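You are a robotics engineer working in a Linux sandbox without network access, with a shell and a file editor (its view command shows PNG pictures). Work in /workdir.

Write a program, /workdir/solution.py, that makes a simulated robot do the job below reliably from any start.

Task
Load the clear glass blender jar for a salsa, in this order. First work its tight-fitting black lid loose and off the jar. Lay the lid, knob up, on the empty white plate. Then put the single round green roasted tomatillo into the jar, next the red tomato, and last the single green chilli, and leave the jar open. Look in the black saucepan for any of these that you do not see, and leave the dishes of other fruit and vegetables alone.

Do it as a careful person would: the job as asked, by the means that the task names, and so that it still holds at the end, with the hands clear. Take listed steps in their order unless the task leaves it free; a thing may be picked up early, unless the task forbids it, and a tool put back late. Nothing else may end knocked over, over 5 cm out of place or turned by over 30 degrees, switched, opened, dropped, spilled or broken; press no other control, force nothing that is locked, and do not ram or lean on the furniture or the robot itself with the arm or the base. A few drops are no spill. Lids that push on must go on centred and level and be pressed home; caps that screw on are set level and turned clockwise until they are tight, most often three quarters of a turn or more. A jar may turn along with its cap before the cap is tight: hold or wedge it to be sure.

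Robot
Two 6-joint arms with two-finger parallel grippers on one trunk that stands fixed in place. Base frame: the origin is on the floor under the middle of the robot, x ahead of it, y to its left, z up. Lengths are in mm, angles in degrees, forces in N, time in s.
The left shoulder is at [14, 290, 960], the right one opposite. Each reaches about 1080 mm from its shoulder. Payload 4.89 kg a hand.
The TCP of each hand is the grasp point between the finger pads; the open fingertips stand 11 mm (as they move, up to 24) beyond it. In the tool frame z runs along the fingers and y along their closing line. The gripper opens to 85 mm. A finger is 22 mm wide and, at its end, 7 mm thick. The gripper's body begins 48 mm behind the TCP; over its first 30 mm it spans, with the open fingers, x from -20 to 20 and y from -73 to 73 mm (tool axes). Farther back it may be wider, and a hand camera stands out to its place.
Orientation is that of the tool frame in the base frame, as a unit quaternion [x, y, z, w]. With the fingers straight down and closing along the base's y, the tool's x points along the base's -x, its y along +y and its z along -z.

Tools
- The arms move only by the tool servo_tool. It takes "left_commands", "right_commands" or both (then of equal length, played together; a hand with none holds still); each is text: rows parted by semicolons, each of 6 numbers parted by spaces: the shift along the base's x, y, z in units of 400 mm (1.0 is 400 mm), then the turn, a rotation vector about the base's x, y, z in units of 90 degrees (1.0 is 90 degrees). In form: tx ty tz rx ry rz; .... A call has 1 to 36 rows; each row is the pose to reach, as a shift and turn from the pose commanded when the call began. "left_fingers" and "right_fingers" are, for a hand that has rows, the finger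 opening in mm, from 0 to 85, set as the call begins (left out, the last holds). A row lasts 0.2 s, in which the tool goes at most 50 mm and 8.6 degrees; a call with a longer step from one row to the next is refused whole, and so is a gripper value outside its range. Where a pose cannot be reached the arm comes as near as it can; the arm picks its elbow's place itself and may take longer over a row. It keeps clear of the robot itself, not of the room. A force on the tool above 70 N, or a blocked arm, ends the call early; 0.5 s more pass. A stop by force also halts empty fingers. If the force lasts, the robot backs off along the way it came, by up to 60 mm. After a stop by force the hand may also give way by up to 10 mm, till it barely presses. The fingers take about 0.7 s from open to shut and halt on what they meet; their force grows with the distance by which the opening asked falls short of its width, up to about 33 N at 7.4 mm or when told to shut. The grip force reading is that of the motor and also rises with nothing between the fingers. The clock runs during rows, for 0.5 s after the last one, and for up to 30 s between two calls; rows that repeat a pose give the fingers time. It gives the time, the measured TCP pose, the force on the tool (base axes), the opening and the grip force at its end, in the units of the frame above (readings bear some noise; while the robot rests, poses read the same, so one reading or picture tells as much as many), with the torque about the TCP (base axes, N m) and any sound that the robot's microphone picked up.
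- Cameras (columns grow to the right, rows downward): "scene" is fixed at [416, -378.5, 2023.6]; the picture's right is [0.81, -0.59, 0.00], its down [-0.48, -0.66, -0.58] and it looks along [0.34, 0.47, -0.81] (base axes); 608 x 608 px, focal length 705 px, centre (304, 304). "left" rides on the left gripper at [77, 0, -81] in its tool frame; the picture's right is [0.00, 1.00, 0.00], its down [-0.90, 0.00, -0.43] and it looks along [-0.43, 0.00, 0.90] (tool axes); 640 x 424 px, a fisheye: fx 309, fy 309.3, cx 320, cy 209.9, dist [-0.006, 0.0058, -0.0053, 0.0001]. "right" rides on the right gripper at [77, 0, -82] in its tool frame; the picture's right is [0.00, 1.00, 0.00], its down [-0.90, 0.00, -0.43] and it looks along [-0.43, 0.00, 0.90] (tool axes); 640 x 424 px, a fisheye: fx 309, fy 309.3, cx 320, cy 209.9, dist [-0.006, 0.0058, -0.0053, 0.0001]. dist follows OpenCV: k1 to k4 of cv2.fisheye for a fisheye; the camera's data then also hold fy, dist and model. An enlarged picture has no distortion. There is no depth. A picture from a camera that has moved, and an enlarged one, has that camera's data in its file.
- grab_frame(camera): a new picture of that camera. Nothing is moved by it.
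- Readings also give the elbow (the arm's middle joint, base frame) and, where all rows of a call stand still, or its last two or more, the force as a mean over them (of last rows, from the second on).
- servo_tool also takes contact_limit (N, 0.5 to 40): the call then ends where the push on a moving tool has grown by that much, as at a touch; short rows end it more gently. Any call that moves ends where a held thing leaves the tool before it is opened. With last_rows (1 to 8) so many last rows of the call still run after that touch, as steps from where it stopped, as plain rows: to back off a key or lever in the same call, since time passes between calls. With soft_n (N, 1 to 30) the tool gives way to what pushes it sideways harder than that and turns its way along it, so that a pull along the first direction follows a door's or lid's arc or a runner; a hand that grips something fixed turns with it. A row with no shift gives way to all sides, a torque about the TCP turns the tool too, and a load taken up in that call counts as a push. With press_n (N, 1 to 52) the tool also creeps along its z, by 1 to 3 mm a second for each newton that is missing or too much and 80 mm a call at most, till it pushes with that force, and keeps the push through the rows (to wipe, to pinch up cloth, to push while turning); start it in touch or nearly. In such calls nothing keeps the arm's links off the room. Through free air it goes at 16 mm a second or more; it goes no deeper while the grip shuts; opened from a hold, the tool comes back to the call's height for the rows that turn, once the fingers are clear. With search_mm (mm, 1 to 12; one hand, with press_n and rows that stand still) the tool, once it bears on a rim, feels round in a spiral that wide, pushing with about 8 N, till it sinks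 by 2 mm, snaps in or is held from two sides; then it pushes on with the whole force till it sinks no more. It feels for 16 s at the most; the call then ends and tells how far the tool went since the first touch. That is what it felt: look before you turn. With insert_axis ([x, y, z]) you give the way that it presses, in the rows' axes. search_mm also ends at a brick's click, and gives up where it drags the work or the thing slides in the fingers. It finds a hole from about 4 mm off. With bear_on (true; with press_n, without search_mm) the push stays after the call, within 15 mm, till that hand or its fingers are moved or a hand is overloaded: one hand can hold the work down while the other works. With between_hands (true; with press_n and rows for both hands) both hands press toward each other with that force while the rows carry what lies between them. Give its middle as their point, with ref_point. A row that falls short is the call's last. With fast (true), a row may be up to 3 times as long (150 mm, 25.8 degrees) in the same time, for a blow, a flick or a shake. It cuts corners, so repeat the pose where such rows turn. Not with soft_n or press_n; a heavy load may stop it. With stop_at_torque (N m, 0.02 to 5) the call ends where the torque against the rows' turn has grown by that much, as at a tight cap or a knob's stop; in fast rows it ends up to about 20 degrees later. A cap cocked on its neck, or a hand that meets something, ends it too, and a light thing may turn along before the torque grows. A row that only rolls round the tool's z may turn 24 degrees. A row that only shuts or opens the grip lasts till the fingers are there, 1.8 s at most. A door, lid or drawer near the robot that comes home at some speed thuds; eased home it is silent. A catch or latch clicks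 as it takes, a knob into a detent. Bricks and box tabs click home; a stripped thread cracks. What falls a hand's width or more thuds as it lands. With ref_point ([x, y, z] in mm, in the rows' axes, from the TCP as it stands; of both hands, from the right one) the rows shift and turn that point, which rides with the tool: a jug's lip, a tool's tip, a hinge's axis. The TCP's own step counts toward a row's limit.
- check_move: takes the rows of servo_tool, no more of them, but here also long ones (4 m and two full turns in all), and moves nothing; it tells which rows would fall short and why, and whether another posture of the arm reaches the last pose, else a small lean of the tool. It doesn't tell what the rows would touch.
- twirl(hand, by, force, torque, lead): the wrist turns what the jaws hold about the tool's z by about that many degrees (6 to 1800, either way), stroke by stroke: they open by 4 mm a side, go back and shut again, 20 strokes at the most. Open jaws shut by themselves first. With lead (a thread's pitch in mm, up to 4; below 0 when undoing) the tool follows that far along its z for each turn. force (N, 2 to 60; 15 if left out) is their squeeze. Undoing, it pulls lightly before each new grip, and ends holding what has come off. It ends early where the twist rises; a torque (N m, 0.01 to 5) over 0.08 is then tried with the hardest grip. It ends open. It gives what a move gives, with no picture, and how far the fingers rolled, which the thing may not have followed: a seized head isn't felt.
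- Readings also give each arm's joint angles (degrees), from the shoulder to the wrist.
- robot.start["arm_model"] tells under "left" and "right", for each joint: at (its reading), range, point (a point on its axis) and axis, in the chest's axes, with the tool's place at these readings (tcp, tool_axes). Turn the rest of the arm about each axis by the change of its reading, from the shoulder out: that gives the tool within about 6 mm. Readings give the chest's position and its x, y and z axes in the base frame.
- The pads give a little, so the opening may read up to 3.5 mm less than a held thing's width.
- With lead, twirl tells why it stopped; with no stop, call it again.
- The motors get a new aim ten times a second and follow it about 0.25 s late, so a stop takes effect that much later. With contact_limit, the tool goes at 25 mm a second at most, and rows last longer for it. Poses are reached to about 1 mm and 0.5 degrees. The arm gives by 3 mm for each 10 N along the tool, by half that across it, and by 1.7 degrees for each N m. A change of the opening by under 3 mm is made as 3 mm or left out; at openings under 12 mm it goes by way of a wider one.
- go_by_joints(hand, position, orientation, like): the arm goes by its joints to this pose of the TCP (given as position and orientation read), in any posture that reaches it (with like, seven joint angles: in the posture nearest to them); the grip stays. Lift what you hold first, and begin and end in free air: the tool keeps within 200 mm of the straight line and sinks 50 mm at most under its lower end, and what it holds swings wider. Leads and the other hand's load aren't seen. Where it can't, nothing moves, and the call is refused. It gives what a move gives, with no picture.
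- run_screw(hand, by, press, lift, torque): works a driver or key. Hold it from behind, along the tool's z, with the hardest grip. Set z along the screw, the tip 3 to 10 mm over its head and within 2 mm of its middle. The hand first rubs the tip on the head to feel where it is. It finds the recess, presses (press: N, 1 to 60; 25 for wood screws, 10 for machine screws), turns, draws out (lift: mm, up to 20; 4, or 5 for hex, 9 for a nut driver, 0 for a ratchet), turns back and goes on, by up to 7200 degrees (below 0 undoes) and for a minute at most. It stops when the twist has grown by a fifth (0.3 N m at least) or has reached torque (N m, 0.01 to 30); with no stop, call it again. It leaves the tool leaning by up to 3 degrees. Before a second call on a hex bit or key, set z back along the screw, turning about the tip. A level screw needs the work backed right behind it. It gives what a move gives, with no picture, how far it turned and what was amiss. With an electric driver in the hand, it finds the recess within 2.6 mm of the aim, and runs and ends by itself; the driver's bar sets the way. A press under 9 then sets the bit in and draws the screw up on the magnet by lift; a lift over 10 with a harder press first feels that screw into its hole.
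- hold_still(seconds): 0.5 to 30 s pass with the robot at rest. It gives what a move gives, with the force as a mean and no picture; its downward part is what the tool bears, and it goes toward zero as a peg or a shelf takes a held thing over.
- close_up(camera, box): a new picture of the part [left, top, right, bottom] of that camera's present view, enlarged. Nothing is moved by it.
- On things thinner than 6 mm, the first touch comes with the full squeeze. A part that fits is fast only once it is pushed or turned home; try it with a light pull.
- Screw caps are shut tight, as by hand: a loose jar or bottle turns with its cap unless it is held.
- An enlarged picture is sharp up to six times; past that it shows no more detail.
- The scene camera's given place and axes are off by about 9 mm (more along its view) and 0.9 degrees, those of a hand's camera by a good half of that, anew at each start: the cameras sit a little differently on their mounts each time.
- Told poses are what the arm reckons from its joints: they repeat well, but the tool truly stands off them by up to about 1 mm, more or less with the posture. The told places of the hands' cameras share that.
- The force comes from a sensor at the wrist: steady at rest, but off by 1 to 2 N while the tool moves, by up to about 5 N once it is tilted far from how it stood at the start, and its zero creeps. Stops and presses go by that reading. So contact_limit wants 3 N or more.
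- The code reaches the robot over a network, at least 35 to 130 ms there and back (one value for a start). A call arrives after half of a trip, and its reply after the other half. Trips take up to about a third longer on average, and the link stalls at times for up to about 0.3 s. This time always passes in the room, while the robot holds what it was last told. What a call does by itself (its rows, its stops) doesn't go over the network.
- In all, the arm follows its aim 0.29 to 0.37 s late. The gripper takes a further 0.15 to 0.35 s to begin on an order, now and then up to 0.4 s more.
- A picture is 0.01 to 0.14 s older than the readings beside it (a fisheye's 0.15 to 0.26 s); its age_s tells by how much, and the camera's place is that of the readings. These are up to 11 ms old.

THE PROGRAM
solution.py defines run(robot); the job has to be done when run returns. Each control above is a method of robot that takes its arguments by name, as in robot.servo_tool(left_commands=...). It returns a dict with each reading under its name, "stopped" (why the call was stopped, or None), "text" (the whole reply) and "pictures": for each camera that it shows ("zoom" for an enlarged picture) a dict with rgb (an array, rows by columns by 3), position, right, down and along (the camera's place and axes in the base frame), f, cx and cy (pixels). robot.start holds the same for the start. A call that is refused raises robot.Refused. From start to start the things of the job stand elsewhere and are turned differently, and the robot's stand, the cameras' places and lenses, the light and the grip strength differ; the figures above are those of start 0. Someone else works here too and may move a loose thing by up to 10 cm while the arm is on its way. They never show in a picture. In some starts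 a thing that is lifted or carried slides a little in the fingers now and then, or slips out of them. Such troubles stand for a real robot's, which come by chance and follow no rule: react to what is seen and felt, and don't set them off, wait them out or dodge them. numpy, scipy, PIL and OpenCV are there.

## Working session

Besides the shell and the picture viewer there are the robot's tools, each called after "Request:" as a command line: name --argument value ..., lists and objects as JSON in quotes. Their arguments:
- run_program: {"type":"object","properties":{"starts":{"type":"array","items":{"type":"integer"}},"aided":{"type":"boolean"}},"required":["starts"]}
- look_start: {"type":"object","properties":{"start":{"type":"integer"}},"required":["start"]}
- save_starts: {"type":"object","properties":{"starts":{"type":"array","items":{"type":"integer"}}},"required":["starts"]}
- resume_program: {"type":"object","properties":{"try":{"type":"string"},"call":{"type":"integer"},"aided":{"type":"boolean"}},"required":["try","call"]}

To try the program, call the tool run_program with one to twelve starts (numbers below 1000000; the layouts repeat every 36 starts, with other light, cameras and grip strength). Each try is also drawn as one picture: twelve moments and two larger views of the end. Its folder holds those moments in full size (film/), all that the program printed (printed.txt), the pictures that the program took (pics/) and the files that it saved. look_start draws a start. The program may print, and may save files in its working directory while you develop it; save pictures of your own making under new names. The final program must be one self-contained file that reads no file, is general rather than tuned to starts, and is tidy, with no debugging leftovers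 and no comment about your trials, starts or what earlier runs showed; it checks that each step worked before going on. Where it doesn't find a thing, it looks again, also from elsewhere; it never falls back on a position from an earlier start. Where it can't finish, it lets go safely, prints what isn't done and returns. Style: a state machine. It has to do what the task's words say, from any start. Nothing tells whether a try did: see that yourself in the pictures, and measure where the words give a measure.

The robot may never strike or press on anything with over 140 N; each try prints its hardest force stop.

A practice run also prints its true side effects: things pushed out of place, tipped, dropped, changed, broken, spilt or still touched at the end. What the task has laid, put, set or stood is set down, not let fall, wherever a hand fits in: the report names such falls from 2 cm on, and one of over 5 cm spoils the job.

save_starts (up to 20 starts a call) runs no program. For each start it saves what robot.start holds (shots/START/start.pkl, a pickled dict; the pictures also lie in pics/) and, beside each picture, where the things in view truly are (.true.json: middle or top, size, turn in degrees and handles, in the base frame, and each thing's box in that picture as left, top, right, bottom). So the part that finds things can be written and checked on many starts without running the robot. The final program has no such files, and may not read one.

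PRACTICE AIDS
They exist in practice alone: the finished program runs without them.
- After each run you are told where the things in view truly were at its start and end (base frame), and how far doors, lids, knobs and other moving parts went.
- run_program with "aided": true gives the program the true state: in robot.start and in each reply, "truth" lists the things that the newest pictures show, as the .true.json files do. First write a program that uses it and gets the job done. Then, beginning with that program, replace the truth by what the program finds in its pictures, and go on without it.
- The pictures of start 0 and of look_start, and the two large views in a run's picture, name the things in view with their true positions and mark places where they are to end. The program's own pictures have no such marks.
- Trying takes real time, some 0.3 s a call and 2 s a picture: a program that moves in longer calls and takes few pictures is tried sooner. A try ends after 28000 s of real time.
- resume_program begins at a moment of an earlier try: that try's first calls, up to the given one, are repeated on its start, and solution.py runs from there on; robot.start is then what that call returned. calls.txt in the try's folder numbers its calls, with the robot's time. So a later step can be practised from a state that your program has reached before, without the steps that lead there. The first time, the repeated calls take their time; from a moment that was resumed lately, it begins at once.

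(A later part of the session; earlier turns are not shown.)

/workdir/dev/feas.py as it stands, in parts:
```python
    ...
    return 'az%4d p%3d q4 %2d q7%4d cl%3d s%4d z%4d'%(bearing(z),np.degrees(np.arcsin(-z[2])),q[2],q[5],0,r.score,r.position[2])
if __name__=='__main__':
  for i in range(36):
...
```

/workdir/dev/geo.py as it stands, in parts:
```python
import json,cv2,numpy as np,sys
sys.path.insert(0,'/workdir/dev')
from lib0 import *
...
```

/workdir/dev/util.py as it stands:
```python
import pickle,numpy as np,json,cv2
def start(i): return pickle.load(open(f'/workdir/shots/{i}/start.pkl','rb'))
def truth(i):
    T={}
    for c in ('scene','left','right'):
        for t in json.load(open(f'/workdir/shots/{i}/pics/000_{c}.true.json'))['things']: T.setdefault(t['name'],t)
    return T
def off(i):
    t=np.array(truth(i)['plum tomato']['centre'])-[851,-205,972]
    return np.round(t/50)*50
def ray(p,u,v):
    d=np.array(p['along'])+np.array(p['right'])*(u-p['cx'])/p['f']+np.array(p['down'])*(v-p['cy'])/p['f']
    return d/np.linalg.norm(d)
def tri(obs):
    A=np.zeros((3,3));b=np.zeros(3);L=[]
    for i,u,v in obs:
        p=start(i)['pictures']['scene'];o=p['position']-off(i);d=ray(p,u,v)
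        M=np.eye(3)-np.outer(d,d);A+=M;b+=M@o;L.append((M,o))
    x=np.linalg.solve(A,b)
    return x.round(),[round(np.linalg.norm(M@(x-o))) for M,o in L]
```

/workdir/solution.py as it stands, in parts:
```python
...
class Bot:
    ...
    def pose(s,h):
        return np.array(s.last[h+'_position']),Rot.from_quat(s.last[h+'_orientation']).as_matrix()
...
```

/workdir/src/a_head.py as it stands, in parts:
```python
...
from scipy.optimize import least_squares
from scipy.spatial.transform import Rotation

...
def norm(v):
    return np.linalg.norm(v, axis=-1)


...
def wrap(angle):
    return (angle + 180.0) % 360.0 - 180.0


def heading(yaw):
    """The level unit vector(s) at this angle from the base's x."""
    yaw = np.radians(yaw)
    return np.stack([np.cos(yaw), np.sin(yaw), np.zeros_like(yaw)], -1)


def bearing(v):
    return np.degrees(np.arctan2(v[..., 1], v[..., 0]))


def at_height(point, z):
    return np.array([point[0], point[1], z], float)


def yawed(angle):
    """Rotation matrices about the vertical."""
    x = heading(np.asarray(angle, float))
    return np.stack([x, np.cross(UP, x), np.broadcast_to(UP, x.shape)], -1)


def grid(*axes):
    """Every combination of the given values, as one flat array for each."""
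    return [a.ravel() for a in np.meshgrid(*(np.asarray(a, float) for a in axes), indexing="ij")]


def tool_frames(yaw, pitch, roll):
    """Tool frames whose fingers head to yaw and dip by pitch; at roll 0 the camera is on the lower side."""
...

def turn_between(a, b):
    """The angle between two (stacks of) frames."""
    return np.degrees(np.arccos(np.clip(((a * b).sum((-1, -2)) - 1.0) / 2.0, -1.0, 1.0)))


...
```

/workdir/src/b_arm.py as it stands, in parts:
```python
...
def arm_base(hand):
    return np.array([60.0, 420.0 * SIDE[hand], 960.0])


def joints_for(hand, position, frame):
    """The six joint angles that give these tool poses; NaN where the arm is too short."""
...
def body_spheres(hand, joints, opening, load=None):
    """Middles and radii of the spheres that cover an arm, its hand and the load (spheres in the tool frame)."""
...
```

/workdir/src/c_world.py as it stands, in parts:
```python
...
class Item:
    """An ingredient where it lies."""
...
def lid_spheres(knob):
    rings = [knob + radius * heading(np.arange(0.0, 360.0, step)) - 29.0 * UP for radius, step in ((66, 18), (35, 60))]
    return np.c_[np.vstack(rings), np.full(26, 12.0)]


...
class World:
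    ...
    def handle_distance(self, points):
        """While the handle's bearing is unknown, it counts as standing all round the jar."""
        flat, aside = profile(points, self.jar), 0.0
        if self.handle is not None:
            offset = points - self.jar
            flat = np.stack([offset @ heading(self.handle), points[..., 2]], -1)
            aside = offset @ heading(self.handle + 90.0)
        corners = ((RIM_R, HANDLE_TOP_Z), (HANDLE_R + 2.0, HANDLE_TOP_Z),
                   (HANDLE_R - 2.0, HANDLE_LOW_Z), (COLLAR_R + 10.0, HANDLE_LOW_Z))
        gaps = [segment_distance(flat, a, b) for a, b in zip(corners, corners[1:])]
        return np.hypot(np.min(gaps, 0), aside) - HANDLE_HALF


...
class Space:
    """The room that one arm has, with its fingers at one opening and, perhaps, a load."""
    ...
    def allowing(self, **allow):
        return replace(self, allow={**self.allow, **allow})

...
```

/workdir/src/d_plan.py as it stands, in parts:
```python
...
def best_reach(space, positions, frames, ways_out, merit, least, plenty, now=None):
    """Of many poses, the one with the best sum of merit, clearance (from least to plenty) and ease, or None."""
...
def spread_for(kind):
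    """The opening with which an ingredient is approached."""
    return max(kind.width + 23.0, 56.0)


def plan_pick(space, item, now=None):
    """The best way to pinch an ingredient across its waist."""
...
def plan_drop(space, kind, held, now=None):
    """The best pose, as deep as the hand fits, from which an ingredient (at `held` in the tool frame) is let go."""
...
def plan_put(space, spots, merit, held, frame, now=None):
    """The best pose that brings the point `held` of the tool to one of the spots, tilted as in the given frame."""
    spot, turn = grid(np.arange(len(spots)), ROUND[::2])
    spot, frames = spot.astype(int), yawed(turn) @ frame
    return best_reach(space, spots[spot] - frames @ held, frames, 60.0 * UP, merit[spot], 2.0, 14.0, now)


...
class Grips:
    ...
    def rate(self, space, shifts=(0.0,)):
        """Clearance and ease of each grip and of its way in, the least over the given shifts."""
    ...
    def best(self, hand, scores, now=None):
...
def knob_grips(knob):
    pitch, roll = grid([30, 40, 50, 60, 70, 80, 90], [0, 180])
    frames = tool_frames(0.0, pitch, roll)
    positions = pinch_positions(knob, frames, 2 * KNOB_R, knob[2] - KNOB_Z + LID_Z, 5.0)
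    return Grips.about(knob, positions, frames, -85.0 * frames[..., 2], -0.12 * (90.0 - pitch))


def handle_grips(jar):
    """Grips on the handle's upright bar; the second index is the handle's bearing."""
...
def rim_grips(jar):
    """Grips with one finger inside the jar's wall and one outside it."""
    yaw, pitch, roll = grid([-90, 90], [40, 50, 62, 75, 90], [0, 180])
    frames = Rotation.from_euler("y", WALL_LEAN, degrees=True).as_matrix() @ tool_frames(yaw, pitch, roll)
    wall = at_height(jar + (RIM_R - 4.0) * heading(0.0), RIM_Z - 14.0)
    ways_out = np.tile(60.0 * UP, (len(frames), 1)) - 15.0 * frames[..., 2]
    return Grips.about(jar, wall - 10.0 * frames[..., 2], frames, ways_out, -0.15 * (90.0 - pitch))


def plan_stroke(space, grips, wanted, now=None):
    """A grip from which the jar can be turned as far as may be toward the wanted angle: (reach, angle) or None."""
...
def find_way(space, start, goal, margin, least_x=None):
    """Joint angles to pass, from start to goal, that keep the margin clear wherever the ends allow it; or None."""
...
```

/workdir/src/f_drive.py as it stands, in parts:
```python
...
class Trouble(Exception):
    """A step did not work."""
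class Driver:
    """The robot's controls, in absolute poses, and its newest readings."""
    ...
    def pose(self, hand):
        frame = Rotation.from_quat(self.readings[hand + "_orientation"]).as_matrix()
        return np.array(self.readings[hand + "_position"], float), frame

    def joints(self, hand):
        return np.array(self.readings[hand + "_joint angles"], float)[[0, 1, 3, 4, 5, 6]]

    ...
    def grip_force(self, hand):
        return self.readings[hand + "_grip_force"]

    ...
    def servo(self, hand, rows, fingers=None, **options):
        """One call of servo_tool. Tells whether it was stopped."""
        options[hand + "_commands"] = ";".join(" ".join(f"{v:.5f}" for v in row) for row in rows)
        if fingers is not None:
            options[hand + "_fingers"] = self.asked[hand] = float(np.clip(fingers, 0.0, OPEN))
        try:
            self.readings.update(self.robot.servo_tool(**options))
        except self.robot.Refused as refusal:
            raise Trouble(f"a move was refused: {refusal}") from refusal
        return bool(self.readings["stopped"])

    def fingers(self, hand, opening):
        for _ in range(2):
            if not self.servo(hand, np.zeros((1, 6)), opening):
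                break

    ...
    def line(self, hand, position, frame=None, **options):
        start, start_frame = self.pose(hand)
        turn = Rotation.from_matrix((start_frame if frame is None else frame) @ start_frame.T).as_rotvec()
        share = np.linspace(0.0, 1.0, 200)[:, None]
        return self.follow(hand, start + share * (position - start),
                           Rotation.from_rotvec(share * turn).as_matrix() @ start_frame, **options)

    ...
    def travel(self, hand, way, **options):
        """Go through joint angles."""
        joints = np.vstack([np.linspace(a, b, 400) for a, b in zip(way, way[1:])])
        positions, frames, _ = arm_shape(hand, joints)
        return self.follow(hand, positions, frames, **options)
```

```bash
cd /workdir && cat > src/e_see.py <<'E'
# ---------------------------------------------------------------- seeing

class Eyes:
    def __init__(self, driver):
        self.driver = driver

    def look(self, camera, bodies):
        return self.driver.robot.grab_frame(camera=camera)["pictures"][camera]

    def first_look(self, bodies):
        return self.driver.robot.start["pictures"]["scene"]


E
cat > src/g_job.py <<'E'
# ---------------------------------------------------------------- the job

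class State(Enum):
    SURVEY = "look round"
    CHOOSE = "choose the next step"
    SLIDE_JAR = "slide the shut jar"
    TURN_JAR = "turn the jar's handle to the right hand"
    PULL_LID = "pull the lid off"
    TAKE_LID = "take the loose lid"
    LAY_LID = "lay the lid on the plate"
    PICK = "pick an ingredient up"
    DELIVER = "put it into the jar"
    SET_DOWN = "set it down within reach"
    TURN_BACK = "turn the jar back"
    CHECK = "check the result"
    RECOVER = "recover"
    GIVE_UP = "give up"
    DONE = "done"


@dataclass
class Held:
    """What a hand carries; its middle and spheres are in the tool frame."""
    hand: str
    kind: Kind  # None for the lid
    middle: np.ndarray
    spheres: np.ndarray
    frame: np.ndarray  # the tool's frame when it was picked up
    width: float


# Poses as (position, yaw, pitch).
REST = {"left": ((500, 470, 1340), 0, 70), "right": ((500, -450, 1340), 0, 70)}
LOOKOUTS = ({"left": ((630, 330, 1370), -5, 66), "right": ((690, -190, 1370), 10, 68)},
            {"left": ((760, 520, 1330), -35, 68), "right": ((700, -330, 1330), 35, 66)},
            {"left": ((760, 200, 1370), -10, 72), "right": ((780, -260, 1300), 0, 80)})
WAY_MARGIN = 32.0
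GOOD_SCORE = -4.0
MOST_TROUBLES = 10
MOST_STEPS = 90


class Job:
    def __init__(self, robot):
        self.driver = Driver(robot)
        self.eyes = Eyes(self.driver)
        self.world = World()
        self.held = None
        self.loaded = []            # the ingredients that are in the jar
        self.turned = 0.0           # how far the robot has turned the jar
        self.slid = None            # how far it has slid the jar, while that stands aside
        self.blocked = None         # an ingredient that the jar stands in the way of
        self.way_is_checked = False
        self.way_out = {hand: None for hand in HANDS}  # where a hand that is among things backs out to
        self.troubles = 0
        self.surveys = 0

    # ------------------------------------------------------------ the state machine

    def run(self):
        steps = {State.SURVEY: self.survey, State.CHOOSE: self.choose, State.SLIDE_JAR: self.slide_jar,
                 State.TURN_JAR: self.turn_jar, State.PULL_LID: self.pull_lid, State.TAKE_LID: self.take_lid,
                 State.LAY_LID: self.lay_lid, State.PICK: self.pick, State.DELIVER: self.deliver,
                 State.SET_DOWN: self.set_down, State.TURN_BACK: self.turn_back, State.CHECK: self.check,
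                 State.RECOVER: self.recover, State.GIVE_UP: self.give_up}
        state, count = State.SURVEY, 0
        while state is not State.DONE:
            count += 1
            if count > MOST_STEPS or self.troubles > MOST_TROUBLES:
                state = State.GIVE_UP
            try:
                state = steps[state]()
            except Trouble as trouble:
                print(f"Could not {state.value}: {trouble}.")
                self.troubles += 1
                state = State.RECOVER
        print("Not done: " + "; ".join(self.undone()) + "." if self.undone() else "The jar is loaded and open.")

    def undone(self):
        lid = [] if self.world.plate is not None and self.world.lid_is_laid else ["the lid is not on the plate"]
        return lid + [f"the {kind.name} is not in the jar" for kind in self.remaining()]

    def remaining(self):
        return [kind for kind in RECIPE if kind not in self.loaded]

    def choose(self):
        world = self.world
        if self.held is not None:
            if self.held.kind is None:
                return State.LAY_LID
            return State.SET_DOWN if world.lid_is_on else State.DELIVER
        if world.lid_is_on:
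            if not self.way_is_checked:
                self.way_is_checked = True
                self.blocked = next((k for k in world.items if self.pick_score(k, world.jar) < GOOD_SCORE), None)
            if (self.blocked is None) != (self.slid is None):
                return State.SLIDE_JAR
            if self.blocked is not None:
                return State.PICK
            return State.TURN_JAR if self.turn_needed() else State.PULL_LID
        if not world.lid_is_laid:
            return State.TAKE_LID
        if self.remaining():
            return State.PICK
        return State.TURN_BACK if abs(self.turned) > 10.0 else State.CHECK

    # ------------------------------------------------------------ looking

    def bodies(self):
        return {hand: body_spheres(hand, self.driver.joints(hand), self.driver.opening(hand), self.load(hand))
                for hand in HANDS}

    def look(self, *cameras):
        return [self.eyes.look(camera, self.bodies()) for camera in cameras]

    def survey(self):
        """Find everything, from other places as long as something is missing."""
        views = [] if self.surveys else [self.eyes.first_look(self.bodies())]
        self.surveys += 1
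        for lookout in LOOKOUTS:
            for hand in HANDS:
                if self.load(hand) is None:
                    self.go_to(hand, *lookout[hand])
            views += self.look("left", "right", "scene")
            missing = self.take_stock(views)
            if not missing:
                return State.CHOOSE
        raise Trouble("did not find " + ", ".join(missing))

    def take_stock(self, views):
        """Bring the world up to date from views of the whole place; gives the names of what is missing."""
        world = self.world
        if world.stove_edge is None:
            world.stove_edge = find_stove_edge(views)
        found = {"pan": find_pan(views, world), "plate": find_plate(views, world)}
        if not (self.held is not None and self.held.kind is None):
            found["knob"] = find_knob(views, world)
        lid_is_on = found.get("knob") is not None and found["knob"][2] > RIM_Z
        found["jar"] = at_height(found["knob"], COUNTER_Z) if lid_is_on else find_jar(views, world)
        for name, place in found.items():
            if place is not None:
                setattr(world, name, place)
        missing = [name for name, place in found.items() if place is None]
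        if "jar" in missing:
            return missing
        world.handle = find_handle(views, world)
        if world.handle is None and lid_is_on:
            missing.append("handle")
        for kind in self.remaining():
            world.items.pop(kind, None)
            if self.held is None or self.held.kind != kind:
                item = find_item(kind, views, world)
                if item is None:
                    missing.append(kind.name)
                elif norm(item.middle[:2] - world.jar[:2]) < COLLAR_R:
                    self.loaded.append(kind)
                else:
                    world.items[kind] = item
        if not world.clutter:
            world.clutter = find_clutter(views, world)
        return missing

    def measure_knob(self, hand):
        """Measure the knob from near by; gives how far it is from where it was thought to be."""
        world = self.world
        knob = find_knob(self.look(hand), world, world.knob)
        if knob is None:
            raise Trouble("the knob is not in sight")
        shift, world.knob = knob - world.knob, knob
        if world.lid_is_on:
            world.jar = at_height(knob, COUNTER_Z)
        return shift

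    def measure_jar(self, hand):
        world = self.world
        jar = find_jar(self.look(hand), world, world.jar)
        if jar is None:
            raise Trouble("the jar is not in sight")
        shift, world.jar = jar - world.jar, jar
        return shift

    def measure_handle(self, hand):
        world, views = self.world, self.look(hand)
        before = world.jar + HANDLE_R * heading(world.handle)
        jar = find_jar(views, world, world.jar)
        if jar is None:
            raise Trouble("the jar is not in sight")
        world.jar, world.knob = jar, at_height(jar, KNOB_Z)
        handle = find_handle(views, world, world.handle)
        if handle is None:
            raise Trouble("the handle is not in sight")
        world.handle = handle
        return world.jar + HANDLE_R * heading(world.handle) - before

    def measure_item(self, hand, kind):
        world, before = self.world, self.world.items[kind]
        views = self.look(hand)
        item = find_item(kind, views, world, before.middle)
        if item is None:
            raise Trouble(f"the {kind.name} is not in sight")
        world.items[kind] = item
        has_turned = kind.is_long and abs(wrap(2.0 * (item.yaw - before.yaw))) > 24.0
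        return None if has_turned else item.middle - before.middle

    # ------------------------------------------------------------ moving

    def load(self, hand):
        return self.held.spheres if self.held is not None and self.held.hand == hand else None

    def space(self, hand, opening=None, world=None):
        opening = self.driver.opening(hand) if opening is None else opening
        return Space(world or self.world, hand, opening, self.bodies()[OTHER[hand]], self.load(hand))

    def go(self, hand, position, frame, fingers=None):
        """Go to a pose in free air by a way that is clear of everything."""
        self.back_out(hand)
        for _ in range(3):
            start, goal = self.driver.joints(hand), joints_for(hand, position, frame)
            if np.abs(goal - start).max() < 0.3:
                if fingers is not None and abs(fingers - self.driver.asked[hand]) > 1.0:
                    self.driver.fingers(hand, fingers)
                return
            space = self.space(hand, max(self.driver.opening(hand), fingers or 0.0))
            least_x = None
            if self.load(hand) is not None:
                least_x = min(self.driver.pose(hand)[0][0], position[0]) - 25.0
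            ways = (find_way(space, start, goal, margin, least_x) for margin in (WAY_MARGIN, WAY_MARGIN / 2))
            way = next((way for way in ways if way), None)
            if way is None:
                raise Trouble(f"there is no clear way for the {hand} hand")
            arrived = self.driver.travel(hand, way, fingers=fingers)
            self.check_hold(hand)
            if arrived:
                return
        raise Trouble(f"the {hand} hand did not arrive")

    def go_to(self, hand, position, yaw, pitch):
        self.go(hand, np.array(position, float), tool_frames(yaw, pitch, 0.0), None if self.load(hand) is not None else OPEN)

    def rest(self, hand):
        self.go_to(hand, *REST[hand])

    def back_out(self, hand):
        """Leave the narrow place that the hand is in by the way it came."""
        goal, self.way_out[hand] = self.way_out[hand], None
        if goal is not None:
            for _ in range(2):
                if self.driver.line(hand, goal, step=30.0):
                    break
            self.check_hold(hand)

    def check_hold(self, hand):
        if self.load(hand) is None:
            return
        opening, force = self.driver.opening(hand), self.driver.grip_force(hand)
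        if force < 1.5 or opening < self.held.width - 12.0:
            self.held = None
            raise Trouble("the load has left the fingers")

    def come_near(self, hand, plan, measure, opening=None):
        """Go to the start of a reach and measure its aim from there, anew till the aim is where it was expected."""
        for _ in range(5):
            reach = plan()
            if reach is None:
                raise Trouble(f"the {hand} hand cannot reach it")
            self.go(hand, reach.before, reach.frame, opening)
            shift = measure(hand)
            if shift is not None and norm(shift) < 7.0:
                return replace(reach, position=reach.position + shift)
        raise Trouble("its place is not steady")

    def enter(self, reach):
        """Go the last, straight way slowly, and no further than to a touch."""
        hand = reach.hand
        self.way_out[hand] = reach.before
        if norm(self.driver.pose(hand)[0] - reach.before) > 2.0:
            self.driver.line(hand, reach.position + 0.85 * reach.way_out, reach.frame)
        for _ in range(2):
            self.driver.line(hand, reach.position, reach.frame, contact_limit=6.0)
            self.check_hold(hand)
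            if norm(self.driver.pose(hand)[0] - reach.position) < 4.0:
                return
        raise Trouble(f"the {hand} hand met something")

    def lower(self, reach):
        """Lower the load till it is borne, near the height of the reach, and let go of it."""
        hand = reach.hand
        self.driver.line(hand, reach.position + 18.0 * UP, reach.frame, step=25.0)
        self.check_hold(hand)
        for _ in range(2):
            self.driver.line(hand, reach.position - 6.0 * UP, step=3.0, contact_limit=3.5)
            if self.driver.pose(hand)[0][2] < reach.position[2] + 7.0:
                break
        held, self.held = self.held, None
        position, frame = self.driver.pose(hand)
        self.driver.fingers(hand, held.width + (30.0 if held.kind is None else RELEASE_GAP))
        self.way_out[hand] = position + reach.way_out
        return position + frame @ held.middle

    def take(self, hand, kind, middle, spheres):
        position, frame = self.driver.pose(hand)
        spheres = np.c_[(spheres[:, :3] - position) @ frame, spheres[:, 3]]
        self.held = Held(hand, kind, (middle - position) @ frame, spheres, frame, self.driver.opening(hand))

    def grip(self, hand, least, most, what):
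        """Shut the fingers on something hard and check its width."""
        self.driver.fingers(hand, 0.0)
        if not least < self.driver.opening(hand) < most:
            raise Trouble(f"the fingers missed {what}")

    def squeeze(self, hand, kind):
        """Shut the fingers on an ingredient in small steps, till they hold it without bruising it."""
        opening = kind.width + 6.3
        while opening > 0.65 * kind.width:
            self.driver.fingers(hand, opening)
            if self.driver.grip_force(hand) > 5.0:
                return
            opening -= 3.0
        raise Trouble(f"the fingers missed the {kind.name}")

    # ------------------------------------------------------------ the shut jar

    def pick_score(self, kind, jar):
        """How well an ingredient could be picked up with the jar at this place."""
        world = replace(self.world, jar=jar, knob=at_height(jar, KNOB_Z))
        reaches = [plan_pick(Space(world, hand, OPEN), world.items[kind]) for hand in HANDS]
        return max((reach.score for reach in reaches if reach), default=-np.inf)

    def knob_space(self, hand):
        return self.space(hand, OPEN).allowing(lid=10.0)

    def shift_that_frees(self, kind):
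        """The least slide of the jar after which the ingredient can be picked up well, or None."""
        world = self.world
        for length in (70.0, 100.0, 130.0):
            scores = {}
            for angle in range(0, 360, 45):
                jar = world.jar + length * heading(angle)
                way = np.linspace(world.jar, jar, 5)[:, None] + np.array([15.0, 120.0, 220.0])[:, None] * UP
                room = world.gap(way, "counter", "jar", "handle", "lid", "knob") - (COLLAR_R, HANDLE_R + 5, HANDLE_R + 5)
                if jar[0] >= min(world.counter_front + COLLAR_R + 10.0, world.jar[0]) and room.min() > 10.0:
                    scores[angle] = self.pick_score(kind, jar)
            if scores and max(scores.values()) >= GOOD_SCORE + 4.0:
                return length * heading(max(scores, key=scores.get))
        return None

    def slide_jar(self):
        """Slide the jar out of the way of an ingredient, or back to its place."""
        world, hand = self.world, "left"
        shift = self.shift_that_frees(self.blocked) if self.slid is None else -self.slid
        if shift is None:
            self.blocked = None
            return State.CHOOSE

        def plan():
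            grips = knob_grips(world.knob)
            here = grips.scores(*grips.rate(self.knob_space(hand)))
            free = self.knob_space(hand).allowing(jar=TOUCH, handle=TOUCH, lid=TOUCH, knob=TOUCH)
            there = grips.scores(*grips.rate(free, (shift / 2, shift)))
            return grips.best(hand, np.minimum(here, there), self.driver.joints(hand))

        self.rest(OTHER[hand])
        reach = self.come_near(hand, plan, self.measure_knob, OPEN)
        self.enter(reach)
        self.grip(hand, 30.0, 48.0, "the knob")
        start = self.driver.pose(hand)[0]
        self.driver.line(hand, start + 6.0 * UP, step=3.0)
        self.driver.line(hand, start + 6.0 * UP + shift, step=9.0)
        self.driver.line(hand, at_height(self.driver.pose(hand)[0], start[2]), step=3.0)
        self.driver.fingers(hand, OPEN)
        self.way_out[hand] = self.driver.pose(hand)[0] + reach.way_out
        self.back_out(hand)
        before, world.knob = world.knob, world.knob + shift
        self.measure_knob(hand)
        slid = world.knob - before + (0.0 if self.slid is None else self.slid)
        self.slid = slid if norm(slid) > 12.0 else None
        return State.CHOOSE

    def turn_needed(self):
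        """The least turn of the jar after which the right hand can hold its handle well."""
        world, grips = self.world, handle_grips(self.world.jar)
        scores = grips.scores(*grips.rate(Space(world, "right", 55.0, allow={"handle": TOUCH}))).max(0)
        turns = wrap(ROUND - world.handle)
        if scores[np.argmin(np.abs(turns))] >= min(scores.max() - 4.0, 6.0):
            return 0.0
        good = np.min([np.roll(scores, k) for k in (-2, 0, 2)], 0)
        turns = turns[good >= min(good.max() - 2.0, 9.0)]
        for turn in sorted(np.r_[turns, turns - 360.0 * np.sign(turns)], key=abs):
            bar = world.jar + HANDLE_R * heading(world.handle + np.linspace(0.0, turn, 40))
            sweep = bar[:, None] + (np.array([HANDLE_LOW_Z, HANDLE_TOP_Z]) - COUNTER_Z)[:, None] * UP
            room = world.gap(sweep, "counter", "stove", "jar", "handle", "lid", "knob").min(-1)
            if room.min() >= min(HANDLE_HALF + 8.0, room[0] - 1.0):
                return turn
        raise Trouble("the handle cannot be brought within reach")

    def stroke(self, hand, space, grips, wanted, measure, opening, widths, what):
        """Grip the jar, turn it about its own axis toward the wanted angle and let go."""
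        world, angles = self.world, []

        def plan():
            found = plan_stroke(space(), grips(), wanted, self.driver.joints(hand))
            angles.append(found and found[1])
            return found and found[0]

        self.rest(OTHER[hand])
        reach = self.come_near(hand, plan, measure, opening)
        self.enter(reach)
        self.grip(hand, *widths, what)
        self.driver.arc(hand, world.jar, angles[-1], turn=5.0)
        position, frame = self.driver.pose(hand)
        turn = angles[-1] + wrap(bearing((frame @ reach.frame.T)[:, 0]) - angles[-1])
        self.driver.fingers(hand, opening)
        self.turned += turn
        world.handle = None if world.handle is None else wrap(world.handle + turn)
        self.way_out[hand] = position + yawed(turn) @ reach.way_out
        self.back_out(hand)

    def turn_jar(self):
        hand = "left"
        self.stroke(hand, lambda: self.knob_space(hand), lambda: knob_grips(self.world.knob), self.turn_needed(),
                    self.measure_knob, OPEN, (30.0, 48.0), "the knob")
        self.measure_knob(hand)
        return State.CHOOSE

    def turn_back(self):
        def stroke_score(hand):
            found = plan_stroke(Space(self.world, hand, 36.0), rim_grips(self.world.jar), -self.turned)
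            return found[0].score if found else -np.inf

        hand = max(HANDS, key=stroke_score)
        self.stroke(hand, lambda: self.space(hand, 36.0), lambda: rim_grips(self.world.jar), -self.turned,
                    self.measure_jar, 36.0, (1.5, 16.0), "the jar's wall")
        self.measure_jar(hand)
        return State.CHOOSE

    # ------------------------------------------------------------ the lid

    def plan_knob(self, hand):
        """A grip on the knob with which the lid can also be lifted and laid on the plate."""
        world, grips = self.world, knob_grips(self.world.knob)
        here = grips.scores(*grips.rate(self.knob_space(hand)))
        lifted = grips.scores(*grips.rate(self.knob_space(hand), (55.0 * UP,)))
        laid = knob_grips(at_height(world.plate, PLATE_WELL_Z + LID_HEIGHT))
        there = laid.scores(*laid.rate(Space(replace(world, knob=None), hand, OPEN, allow={"plate": 8.0})))
        scores = np.minimum(np.minimum(here, lifted + 6.0), there.max(1, keepdims=True) + 4.0)
        return grips.best(hand, scores, self.driver.joints(hand))

    def plan_handle(self, hand):
        world = self.world
        grips = handle_grips(world.jar)
        turn = yawed(world.handle)
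        positions = world.jar + (grips.positions[:, 0] - world.jar) @ turn.T
        return best_reach(self.space(hand, 55.0), positions, turn @ grips.frames[:, 0], grips.ways_out[:, 0] @ turn.T,
                          grips.merit[:, 0], 5.0, 14.0, self.driver.joints(hand))

    def pull_lid(self):
        """The right hand holds the jar down by its handle while the left one draws the lid out by its knob."""
        world, driver = self.world, self.driver
        self.rest("left")
        self.enter(self.come_near("right", lambda: self.plan_handle("right"), self.measure_handle, 55.0))
        self.grip("right", 9.0, 28.0, "the handle")
        self.enter(self.come_near("left", lambda: self.plan_knob("left"), self.measure_knob, OPEN))
        empty = driver.load("left")
        self.grip("left", 30.0, 48.0, "the knob")
        start = driver.pose("left")[0]
        self.take("left", None, world.knob, lid_spheres(world.knob))
        for rise in (22.0, 34.0):
            driver.line("left", start + rise * UP, step=4.0)
            self.check_hold("left")
            if driver.load("left") - empty < 4.5:
                break
        else:
            driver.line("left", start, step=4.0)
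            self.held = None
            raise Trouble("it is still fast")
        world.knob = None
        self.way_out["left"] = start + 55.0 * UP
        driver.fingers("right", 55.0)
        self.back_out("left")
        self.back_out("right")
        return State.CHOOSE

    def take_lid(self):
        world, hand = self.world, "left"
        self.rest(OTHER[hand])
        self.enter(self.come_near(hand, lambda: self.plan_knob(hand), self.measure_knob, OPEN))
        self.grip(hand, 30.0, 48.0, "the knob")
        self.take(hand, None, world.knob, lid_spheres(world.knob))
        world.knob = None
        self.way_out[hand] = self.driver.pose(hand)[0] + 55.0 * UP
        self.back_out(hand)
        return State.CHOOSE

    def lay_lid(self):
        world, held = self.world, self.held
        hand = held.hand

        def plan():
            spot = at_height(world.plate, PLATE_WELL_Z + LID_HEIGHT)
            space = self.space(hand, 70.0).allowing(plate=TOUCH, counter=8.0)
            return plan_put(space, spot[None], np.zeros(1), held.middle, held.frame, self.driver.joints(hand))

        def measure(_):
            plate = find_plate(self.look(*HANDS, "scene"), world, world.plate)
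            if plate is None:
                raise Trouble("the plate is not in sight")
            shift, world.plate = plate - world.plate, plate
            return shift

        self.go_to(OTHER[hand], *LOOKOUTS[0][OTHER[hand]])
        reach = self.come_near(hand, plan, measure)
        world.knob = self.lower(reach)
        self.way_out[hand] -= 50.0 * reach.frame[:, 2]
        self.back_out(hand)
        self.measure_knob(hand)
        return State.CHOOSE

    # ------------------------------------------------------------ the ingredients

    def pick(self):
        world = self.world
        kind = self.blocked if world.lid_is_on else self.remaining()[0]
        if kind not in world.items:
            raise Trouble(f"the {kind.name} has not been found")

        def worth(hand):
            reach = plan_pick(Space(world, hand, OPEN), world.items[kind])
            if reach is None:
                return -np.inf
            delivers = world.lid_is_on or plan_drop(Space(world, hand, OPEN), kind, np.zeros(3)) is not None
            return reach.score + 30.0 * delivers

        hand = max(HANDS, key=worth)
        self.rest(OTHER[hand])
        reach = self.come_near(hand, lambda: plan_pick(self.space(hand), world.items[kind], self.driver.joints(hand)),
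                               lambda _: self.measure_item(hand, kind), spread_for(kind))
        self.enter(reach)
        self.squeeze(hand, kind)
        item = world.items.pop(kind)
        self.take(hand, kind, item.middle, item.spheres())
        self.back_out(hand)
        return State.CHOOSE

    def deliver(self):
        world, held = self.world, self.held
        hand, kind = held.hand, held.kind

        def plan():
            return plan_drop(self.space(hand), kind, held.middle, self.driver.joints(hand))

        if plan() is None:
            return State.SET_DOWN
        reach = self.come_near(hand, plan, self.measure_jar)
        self.enter(reach)
        self.held = None
        self.driver.fingers(hand, held.width + RELEASE_GAP)
        self.back_out(hand)
        if not is_in_jar(kind, self.look(hand), world):
            return State.SURVEY
        self.loaded.append(kind)
        return State.CHOOSE

    def set_down(self):
        """Lay the ingredient on a free spot of the counter from which it can be brought to the jar."""
        world, held = self.world, self.held
        hand, kind = held.hand, held.kind
        x, y = grid(world.counter_front + np.arange(60, 330, 30), world.stove_edge + np.arange(70, 700, 30))
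        spots = np.c_[x, y, np.full(len(x), COUNTER_Z + kind.height / 2)]
        later = world if self.slid is None else replace(world, jar=world.jar - self.slid, knob=None)
        room = np.minimum(*(w.gap(spots + 60.0 * UP, "counter", "stove") for w in (world, later)))
        room = np.minimum(room, world.gap(spots, "counter"))
        taker = max(HANDS, key=lambda h: -norm(later.jar - arm_base(h)))
        merit = 0.1 * np.minimum(room, 120.0) - 0.05 * np.maximum(norm(spots - arm_base(taker)) - 780.0, 0.0)
        merit -= 0.01 * norm(spots - self.driver.pose(hand)[0])
        spots, merit = spots[room > 50.0], merit[room > 50.0]
        space = self.space(hand, kind.width + RELEASE_GAP).allowing(counter=6.0)
        reach = plan_put(space, spots, merit, held.middle, held.frame, self.driver.joints(hand))
        if reach is None:
            raise Trouble("there is no free spot")
        self.go(hand, reach.before, reach.frame)
        core = (self.driver.pose(hand)[1] @ (held.spheres[-1, :3] - held.spheres[0, :3]))
        world.items[kind] = Item(kind, self.lower(reach), bearing(core))
        self.back_out(hand)
        self.blocked = None
        return State.CHOOSE

    # ------------------------------------------------------------ ending and recovering

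    def check(self):
        """With both hands clear, see that all is still as it should be."""
        for hand in HANDS:
            self.go_to(hand, *LOOKOUTS[0][hand])
        self.take_stock(self.look("left", "right", "scene"))
        return State.CHOOSE if self.undone() else State.DONE

    def recover(self):
        for hand in HANDS:
            if self.load(hand) is None and self.way_out[hand] is not None:
                self.driver.fingers(hand, min(self.driver.opening(hand) + 25.0, OPEN))
        return State.SURVEY

    def give_up(self):
        """Set down what is held, let go and draw both hands back."""
        self.troubles = 0
        endings = [self.set_down if self.held.kind else self.lay_lid] if self.held is not None else []
        for ending in endings + [self.recover] + [lambda hand=hand: self.rest(hand) for hand in HANDS]:
            try:
                ending()
            except Trouble as trouble:
                print(f"While giving up: {trouble}.")
        return State.DONE


def run(robot):
    Job(robot).run()
E
cat > dev/hook_log.py <<'E'


# ======================= DEV: logging =======================
import pickle as _pk, time as _tm, traceback as _tb
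_N={TOMATILLO:'roasted tomatillo',TOMATO:'plum tomato',CHILLI:'jalapeno chilli'}
class _Rob:
    def __init__(s,r):
        s.r=r; s.start=r.start; s.Refused=r.Refused; s.n=0; s.truth={}; s.log=[]; s.clock=0; s.job=None; s.note(r.start,'start',{})
    def note(s,r,name,kw):
        s.clock=r.get('clock',s.clock); ch=[]
        for t in r.get('truth') or []:
            o=s.truth.get(t['name'])
            if o and t['name'] in ('blender jar','blender lid','enamel plate',*_N.values()) or o:
                d=np.linalg.norm(np.subtract(o['centre'],t['centre']))
                if d>2.5 or abs(wrap(o['yaw']-t['yaw']))>3 or abs(o['tilt']-t['tilt'])>1.5: ch.append('%s %s y%d t%d'%(t['name'].split()[-1],[int(v) for v in t['centre']],t['yaw'],t['tilt']))
            s.truth[t['name']]=t
        e={'n':s.n,'name':name,'kw':{k:v for k,v in kw.items() if 'commands' not in k},'truth':dict(s.truth),'r':{k:v for k,v in r.items() if k not in('pictures','text','truth')}}
        s.log.append(e)
        if name=='servo_tool':
            h='left' if 'left_commands' in kw else 'right'
            print('  #%d %.1f %s rows%d'%(s.n,s.clock,h[0],kw[h+'_commands'].count(';')+1),e['kw'] or '',r[h+'_position'],'F',r[h+'_wrist_force'],'op',r[h+'_opening'],r[h+'_grip_force'],(r['stopped'] or '')[8:75],r.get('heard') or '',*(['|']+ch if ch else []))
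        else: print('  #%d %s'%(s.n,name),*kw.values(),*(['|']+ch if ch else []))
    def __getattr__(s,name):
        f=getattr(s.r,name)
        def g(**kw):
            s.n+=1; r=f(**kw); s.note(r,name,kw); return r
        return g
_R=None
def _wrapstate(name):
    f=getattr(Job,name)
    def g(self,*a,**k):
        print('STATE',name,'t=%.0f'%_R.clock); return f(self,*a,**k)
    setattr(Job,name,g)
for _n in ('survey','slide_jar','turn_jar','pull_lid','take_lid','lay_lid','pick','deliver','set_down','turn_back','check','recover','give_up'): _wrapstate(_n)
_look0=Job.look
def _look(self,*cams):
    import copy,sys
    out=[]
    for c in cams:
        out+=_look0(self,c)
        _R.log[-1].update(why=sys._getframe(1).f_code.co_name,readings={k:v for k,v in self.driver.readings.items() if k not in('pictures','text','truth','arm_model')},
            load={h:self.load(h) for h in HANDS},held=None if self.held is None else (self.held.hand,self.held.kind and self.held.kind.name,self.held.middle),loaded=[k.name for k in self.loaded],
            world={k:copy.deepcopy(getattr(self.world,k)) for k in ('jar','handle','knob','plate','pan','stove_edge')},items={k.name:(i.middle,i.yaw) for k,i in self.world.items.items()})
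    return out
Job.look=_look
def run(robot):
    global _R
    _R=_Rob(robot); t=_tm.process_time()
    try:
        _R.job=Job(_R); _R.job.run()
    except Exception: print(_tb.format_exc())
    finally:
        _pk.dump(_R.log,open('log.pkl','wb'))
    print('END clock %.0f calls %d cpu %.0f troubles %d'%(_R.clock,_R.n,_tm.process_time()-t,_R.job.troubles))
E
cat > dev/hook_truth.py <<'E'


# ======================= DEV: truth instead of vision =======================
def _c(n): return np.array(_R.truth[n]['centre'],float) if n in _R.truth else None
def _jar():
    t=_R.truth['blender jar']; h=np.array(t['handles'][0],float); return at_height(h-106.7*heading(t['yaw']),COUNTER_Z),t['yaw']
_OFF=[]
def _off():
    if not _OFF: _OFF.append(np.round((_c('plum tomato')-[851,-205,972])/50)*50)
    return _OFF[0]
def find_stove_edge(views): return -26+_off()[1]
def find_pan(views,world,near=None): return np.array([843,-247,947.])+_off()
def find_plate(views,world,near=None): return at_height(_c('enamel plate'),COUNTER_Z)
def find_knob(views,world,near=None): return np.array(_R.truth['blender lid']['handles'][0],float)
def find_jar(views,world,near=None): return _jar()[0]
def find_handle(views,world,near=None): return _jar()[1]
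def find_item(kind,views,world,near=None):
    return Item(kind,_c(_N[kind]),_R.truth[_N[kind]]['yaw']) if _N[kind] in _R.truth else None
def is_in_jar(kind,views,world): return norm((_c(_N[kind])-_jar()[0])[:2])<60
def find_clutter(views,world):
    p=_R.start['pictures']['scene']; im=p['rgb'].astype(float)+4
    r,g,b=im[...,0],im[...,1],im[...,2]
    m=((r>1.9*g)&(g>1.25*b)&(r>70)).astype(int)
    X,Y=np.meshgrid(np.arange(1060,1150,4.)+_off()[0],np.arange(-100,600,4.)); sc=0
    for z in np.linspace(920,1170,12):
        for dx,dy in ((0,0),(20,0),(-20,0),(0,20),(0,-20)):
            d=np.stack([X+dx,Y+dy,X*0+z],-1)-p['position']; zz=d@p['along']
            uv=np.stack([p['cx']+p['f']*(d@p['right'])/zz,p['cy']+p['f']*(d@p['down'])/zz],-1).round().astype(int)
            ok=(uv>=0).all(-1)&(uv<608).all(-1); uv=uv.clip(0,607)
            sc=sc+m[uv[...,1],uv[...,0]]*ok
    w=sc>=sc.max()-1; ob=np.array([X[w].mean(),Y[w].mean()])
    if sc.max()<5: ob=np.array([1100,400])+_off()[:2]
    return [(ob,45,1190),(ob+[55,-150],32,1100),(ob+[110,-200],32,1200),(ob+[30,110],45,1000),(ob+[20,190],55,1180)]
E
cat > build.sh <<'E'
#!/bin/bash
# build.sh [hooks...] : solution.py = src + dev hooks
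cd /workdir; cat src/[a-g]_*.py > solution.py
for h in "$@"; do cat dev/hook_$h.py >> solution.py; done
python -c "import ast;ast.parse(open('solution.py').read())" && wc -l solution.py
E
chmod +x build.sh; ./build.sh log truth
```

```text
1438 solution.py
```

```bash
cd /workdir && cat > dev/mock.py <<'E'
import sys,copy,io,contextlib,os,time; sys.path.insert(0,'/workdir/dev')
import util, numpy as np, glob
src=''.join(open(f).read() for f in sorted(glob.glob('/workdir/src/[a-g]_*.py')))+open('/workdir/dev/hook_log.py').read()+open('/workdir/dev/hook_truth.py').read()
src+='''
Eyes.look=lambda s,c,b: s.driver.robot.grab_frame(camera=c)
Eyes.first_look=lambda s,b: None
Eyes.calibrate=lambda *a,**k: None
'''
os.makedirs('/tmp/mock',exist_ok=True); open('/tmp/mock/sol.py','w').write(src)
class Mock:
    class Refused(Exception): pass
    def __init__(s,i,M):
        s.M=M; s.start=util.start(i); s.T=copy.deepcopy(util.truth(i)); s.start['truth']=copy.deepcopy(list(s.T.values()))
        s.r={k:v for k,v in s.start.items() if k not in('pictures','truth')}; s.att={}; s.lidon=True; s.clock=0
    def pose(s,h): return np.array(s.r[h+'_position']),s.M['Rotation'].from_quat(s.r[h+'_orientation']).as_matrix()
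    def reply(s):
        s.r['clock']=s.clock; return {**copy.deepcopy(s.r),'truth':copy.deepcopy(list(s.T.values()))}
    def grab_frame(s,camera): return {'pictures':{camera:None},'truth':copy.deepcopy(list(s.T.values()))}
    def hold_still(s,seconds): return s.reply()
    def servo_tool(s,**kw):
        M=s.M; Rot=M['Rotation']; h='left' if 'left_commands' in kw else 'right'
        rows=np.array([[float(v) for v in r.split()] for r in kw[h+'_commands'].split(';')]); assert len(rows)<=36
        p,R=s.pose(h); P=np.vstack([p,p+rows[:,:3]*400]); Q=np.concatenate([[R],Rot.from_rotvec(rows[:,3:]*90,degrees=True).as_matrix()@R])
        assert np.linalg.norm(np.diff(P,axis=0),axis=1).max()<=50, np.linalg.norm(np.diff(P,axis=0),axis=1)
        assert M['turn_between'](Q[1:],Q[:-1]).max()<=8.6, M['turn_between'](Q[1:],Q[:-1])
        q=M['joints_for'](h,P,Q); assert np.isfinite(q).all() and (np.abs(q[:,5])<175).all(), q
        s.clock+=0.2*len(rows)+0.8+(np.linalg.norm(P[-1]-p)/25 if 'contact_limit' in kw else 0)
        f=kw.get(h+'_fingers')
        if f is not None:
            w=None; name=None
            J=s.T['blender jar']; ax=np.array(J['handles'][0])-106.7*M['heading'](J['yaw'])
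            for n,wd,c in (('blender lid',39.5,s.T['blender lid']['handles'][0]),('blender jar',16,J['handles'][0]),('roasted tomatillo',36,None),('plum tomato',46.5,None),('jalapeno chilli',26,None)):
                c=s.T[n]['centre'] if c is None else c
                if np.linalg.norm(p-c)<25: w,name=wd,n
            if w is None and abs(np.linalg.norm((p-ax)[:2])-69)<6 and 1110<p[2]<1140: w,name=6,'blender jar'
            if w is not None and f<w: s.r[h+'_opening']=w; s.r[h+'_grip_force']=min(25,3*(w-f)); s.att[h]=name
            else:
                s.r[h+'_opening']=f; s.r[h+'_grip_force']=0; n=s.att.pop(h,None)
                if n and 'blender' not in n and s.T[n]['centre'][2]>1050: s.T[n]['centre'][2]=940
        P1,Q1=P[-1].copy(),Q[-1]
        if 'contact_limit' in kw and h in s.att and P1[2]<990: P1[2]+=6
        D=Q1@R.T; names=[s.att[h]] if h in s.att else []
        if names==['blender lid'] and s.lidon:
            if len(s.att)==2 and P1[2]>p[2]+10: s.lidon=False
            else: names.append('blender jar')
        for n in names:
            t=s.T[n]; t['centre']=list(P1+D@(np.array(t['centre'])-p)); t['yaw']=M['bearing'](D@M['heading'](t['yaw']))
            if 'handles' in t: t['handles']=[list(P1+D@(np.array(t['handles'][0])-p))]
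        s.r[h+'_position']=[round(float(v),1) for v in P1]; s.r[h+'_orientation']=list(Rot.from_matrix(Q1).as_quat())
        q=M['joints_for'](h,P1,Q1); s.r[h+'_joint angles']=[q[0],q[1],0,*q[2:]]
        return s.reply()
os.chdir('/tmp/mock')
for i in ([int(a) for a in sys.argv[1:]] or range(36)):
    M={'__name__':'__main__'}; exec(compile(src,'/tmp/mock/sol.py','exec'),M); m=Mock(i,M); b=io.StringIO()
    with contextlib.redirect_stdout(b): M['run'](m)
    o=b.getvalue(); open(f'/tmp/mock/{i}.txt','w').write(o)
    L=o.splitlines()
    print(i,' '.join(l.split()[1] for l in L if l.startswith('STATE'))[:260]); print('    ',*[l for l in L if not l.startswith(('STATE','  #'))][-6:],sep=' / ',flush=True)
E
timeout 550 python dev/mock.py 0 1 3 7
```

```text
0 survey turn_jar turn_jar pull_lid lay_lid pick deliver pick deliver set_down pick deliver pick deliver turn_back recover survey turn_back recover survey turn_back recover survey turn_back recover survey turn_back recover survey turn_back recover survey turn_ba
     / Could not turn the jar back: the left hand cannot reach it. / Could not turn the jar back: the left hand cannot reach it. / Could not turn the jar back: the left hand cannot reach it. / Could not turn the jar back: the left hand cannot reach it. / The jar is loaded and open. / END clock 259 calls 156 cpu 7 troubles 0
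1 survey pull_lid lay_lid pick deliver pick deliver pick deliver check
     / The jar is loaded and open. / END clock 133 calls 78 cpu 12 troubles 0
3 survey slide_jar pick set_down slide_jar pull_lid lay_lid pick deliver pick deliver pick deliver check
     / The jar is loaded and open. / END clock 211 calls 114 cpu 7 troubles 0
7 survey pull_lid lay_lid pick deliver pick deliver pick deliver check
     / The jar is loaded and open. / END clock 141 calls 79 cpu 12 troubles 0
```

```bash
cd /workdir && (timeout 570 python dev/mock.py $(seq 2 18) > /tmp/m1.txt & timeout 570 python dev/mock.py $(seq 19 35) > /tmp/m2.txt; wait); cat /tmp/m1.txt /tmp/m2.txt | cut -c1-330
```

```text
2 survey turn_jar pull_lid lay_lid pick deliver pick deliver pick deliver turn_back check
     / The jar is loaded and open. / END clock 170 calls 96 cpu 14 troubles 0
3 survey slide_jar pick set_down slide_jar pull_lid lay_lid pick deliver pick deliver pick deliver check
     / The jar is loaded and open. / END clock 211 calls 114 cpu 8 troubles 0
4 survey turn_jar pull_lid lay_lid pick deliver pick deliver pick deliver turn_back check
     / The jar is loaded and open. / END clock 174 calls 96 cpu 10 troubles 0
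5 survey pull_lid lay_lid pick deliver pick deliver pick deliver check
     / The jar is loaded and open. / END clock 140 calls 79 cpu 11 troubles 0
6 survey turn_jar pull_lid lay_lid pick deliver set_down pick deliver pick deliver set_down pick deliver pick deliver turn_back turn_back turn_back turn_back turn_back turn_back turn_back check
     / The jar is loaded and open. / END clock 305 calls 172 cpu 11 troubles 0
7 survey pull_lid lay_lid pick deliver pick deliver pick deliver check
     / The jar is loaded and open. / END clock 141 calls 79 cpu 13 troubles 0
8 survey pull_lid lay_lid pick deliver pick deliver pick deliver check
     / The jar is loaded and open. / END clock 141 calls 79 cpu 10 troubles 0
9 survey pull_lid lay_lid pick deliver pick deliver pick deliver check
     / The jar is loaded and open. / END clock 140 calls 79 cpu 9 troubles 0
10 survey slide_jar pull_lid lay_lid pick deliver pick deliver pick deliver check
     / The jar is loaded and open. / END clock 143 calls 79 cpu 13 troubles 0
11 survey slide_jar pick set_down slide_jar pull_lid lay_lid pick deliver pick deliver pick deliver check
     / The jar is loaded and open. / END clock 201 calls 113 cpu 13 troubles 0
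12 survey pull_lid lay_lid pick deliver pick deliver pick deliver check
     / The jar is loaded and open. / END clock 142 calls 79 cpu 6 troubles 0
13 survey turn_jar pull_lid lay_lid pick deliver pick deliver pick deliver turn_back check
     / The jar is loaded and open. / END clock 180 calls 96 cpu 11 troubles 0
14 survey turn_jar pull_lid lay_lid pick deliver pick deliver pick deliver turn_back check
     / The jar is loaded and open. / END clock 175 calls 96 cpu 14 troubles 0
15 survey turn_jar pull_lid lay_lid pick deliver pick deliver pick deliver turn_back check
     / The jar is loaded and open. / END clock 178 calls 96 cpu 15 troubles 0
16 survey turn_jar pull_lid lay_lid pick deliver pick deliver pick deliver turn_back turn_back turn_back check
     / The jar is loaded and open. / END clock 204 calls 112 cpu 10 troubles 0
17 survey slide_jar pick set_down slide_jar turn_jar pull_lid lay_lid pick deliver pick deliver pick deliver turn_back check
     / The jar is loaded and open. / END clock 244 calls 130 cpu 16 troubles 0
18 survey pull_lid lay_lid pick deliver pick deliver pick deliver check
     / The jar is loaded and open. / END clock 139 calls 79 cpu 11 troubles 0
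19 survey turn_jar pull_lid lay_lid pick deliver pick deliver pick deliver turn_back check
     / The jar is loaded and open. / END clock 183 calls 97 cpu 16 troubles 0
20 survey turn_jar pull_lid lay_lid pick deliver pick deliver pick deliver turn_back check
     / The jar is loaded and open. / END clock 174 calls 96 cpu 11 troubles 0
21 survey turn_jar pull_lid lay_lid pick deliver pick deliver pick deliver turn_back check
     / The jar is loaded and open. / END clock 177 calls 96 cpu 9 troubles 0
22 survey slide_jar pick set_down slide_jar pull_lid lay_lid pick deliver pick deliver pick deliver check
     / The jar is loaded and open. / END clock 203 calls 113 cpu 14 troubles 0
23 survey turn_jar pull_lid lay_lid pick deliver pick deliver pick deliver turn_back check
     / The jar is loaded and open. / END clock 174 calls 96 cpu 12 troubles 0
24 survey turn_jar pull_lid lay_lid pick deliver pick deliver pick deliver turn_back turn_back check
     / The jar is loaded and open. / END clock 188 calls 104 cpu 12 troubles 0
25 survey pull_lid lay_lid pick deliver pick deliver pick deliver check
     / The jar is loaded and open. / END clock 141 calls 79 cpu 14 troubles 0
26 survey turn_jar pull_lid lay_lid pick deliver pick deliver pick deliver turn_back turn_back turn_back check
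     / The jar is loaded and open. / END clock 206 calls 112 cpu 6 troubles 0
27 survey slide_jar pick set_down slide_jar turn_jar pull_lid lay_lid pick deliver pick deliver pick deliver turn_back check
     / The jar is loaded and open. / END clock 235 calls 129 cpu 19 troubles 0
28 survey turn_jar pull_lid lay_lid pick deliver pick deliver pick deliver turn_back check
     / The jar is loaded and open. / END clock 185 calls 97 cpu 11 troubles 0
29 survey pull_lid lay_lid recover survey recover survey recover survey recover survey recover survey recover survey recover survey recover survey recover survey recover survey give_up lay_lid recover
     / Could not look round: there is no clear way for the right hand. / Could not look round: there is no clear way for the right hand. / Could not look round: there is no clear way for the right hand. / While giving up: there is no clear way for the right hand. / Not done: the lid is not on the plate; the tomatillo is not in t
30 survey turn_jar pull_lid lay_lid pick deliver pick deliver pick deliver turn_back check
     / The jar is loaded and open. / END clock 176 calls 96 cpu 11 troubles 0
31 survey pull_lid lay_lid pick deliver pick deliver pick deliver check
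     / The jar is loaded and open. / END clock 136 calls 79 cpu 9 troubles 0
32 survey turn_jar pull_lid lay_lid pick deliver pick deliver pick deliver turn_back check
     / The jar is loaded and open. / END clock 180 calls 96 cpu 12 troubles 0
33 survey pull_lid lay_lid pick deliver pick deliver pick deliver check
     / The jar is loaded and open. / END clock 140 calls 79 cpu 7 troubles 0
34 survey turn_jar pull_lid lay_lid pick deliver pick deliver pick deliver turn_back turn_back check
     / The jar is loaded and open. / END clock 185 calls 104 cpu 7 troubles 0
35 survey pull_lid lay_lid pick deliver pick deliver pick deliver check
     / The jar is loaded and open. / END clock 140 calls 79 cpu 5 troubles 0
```

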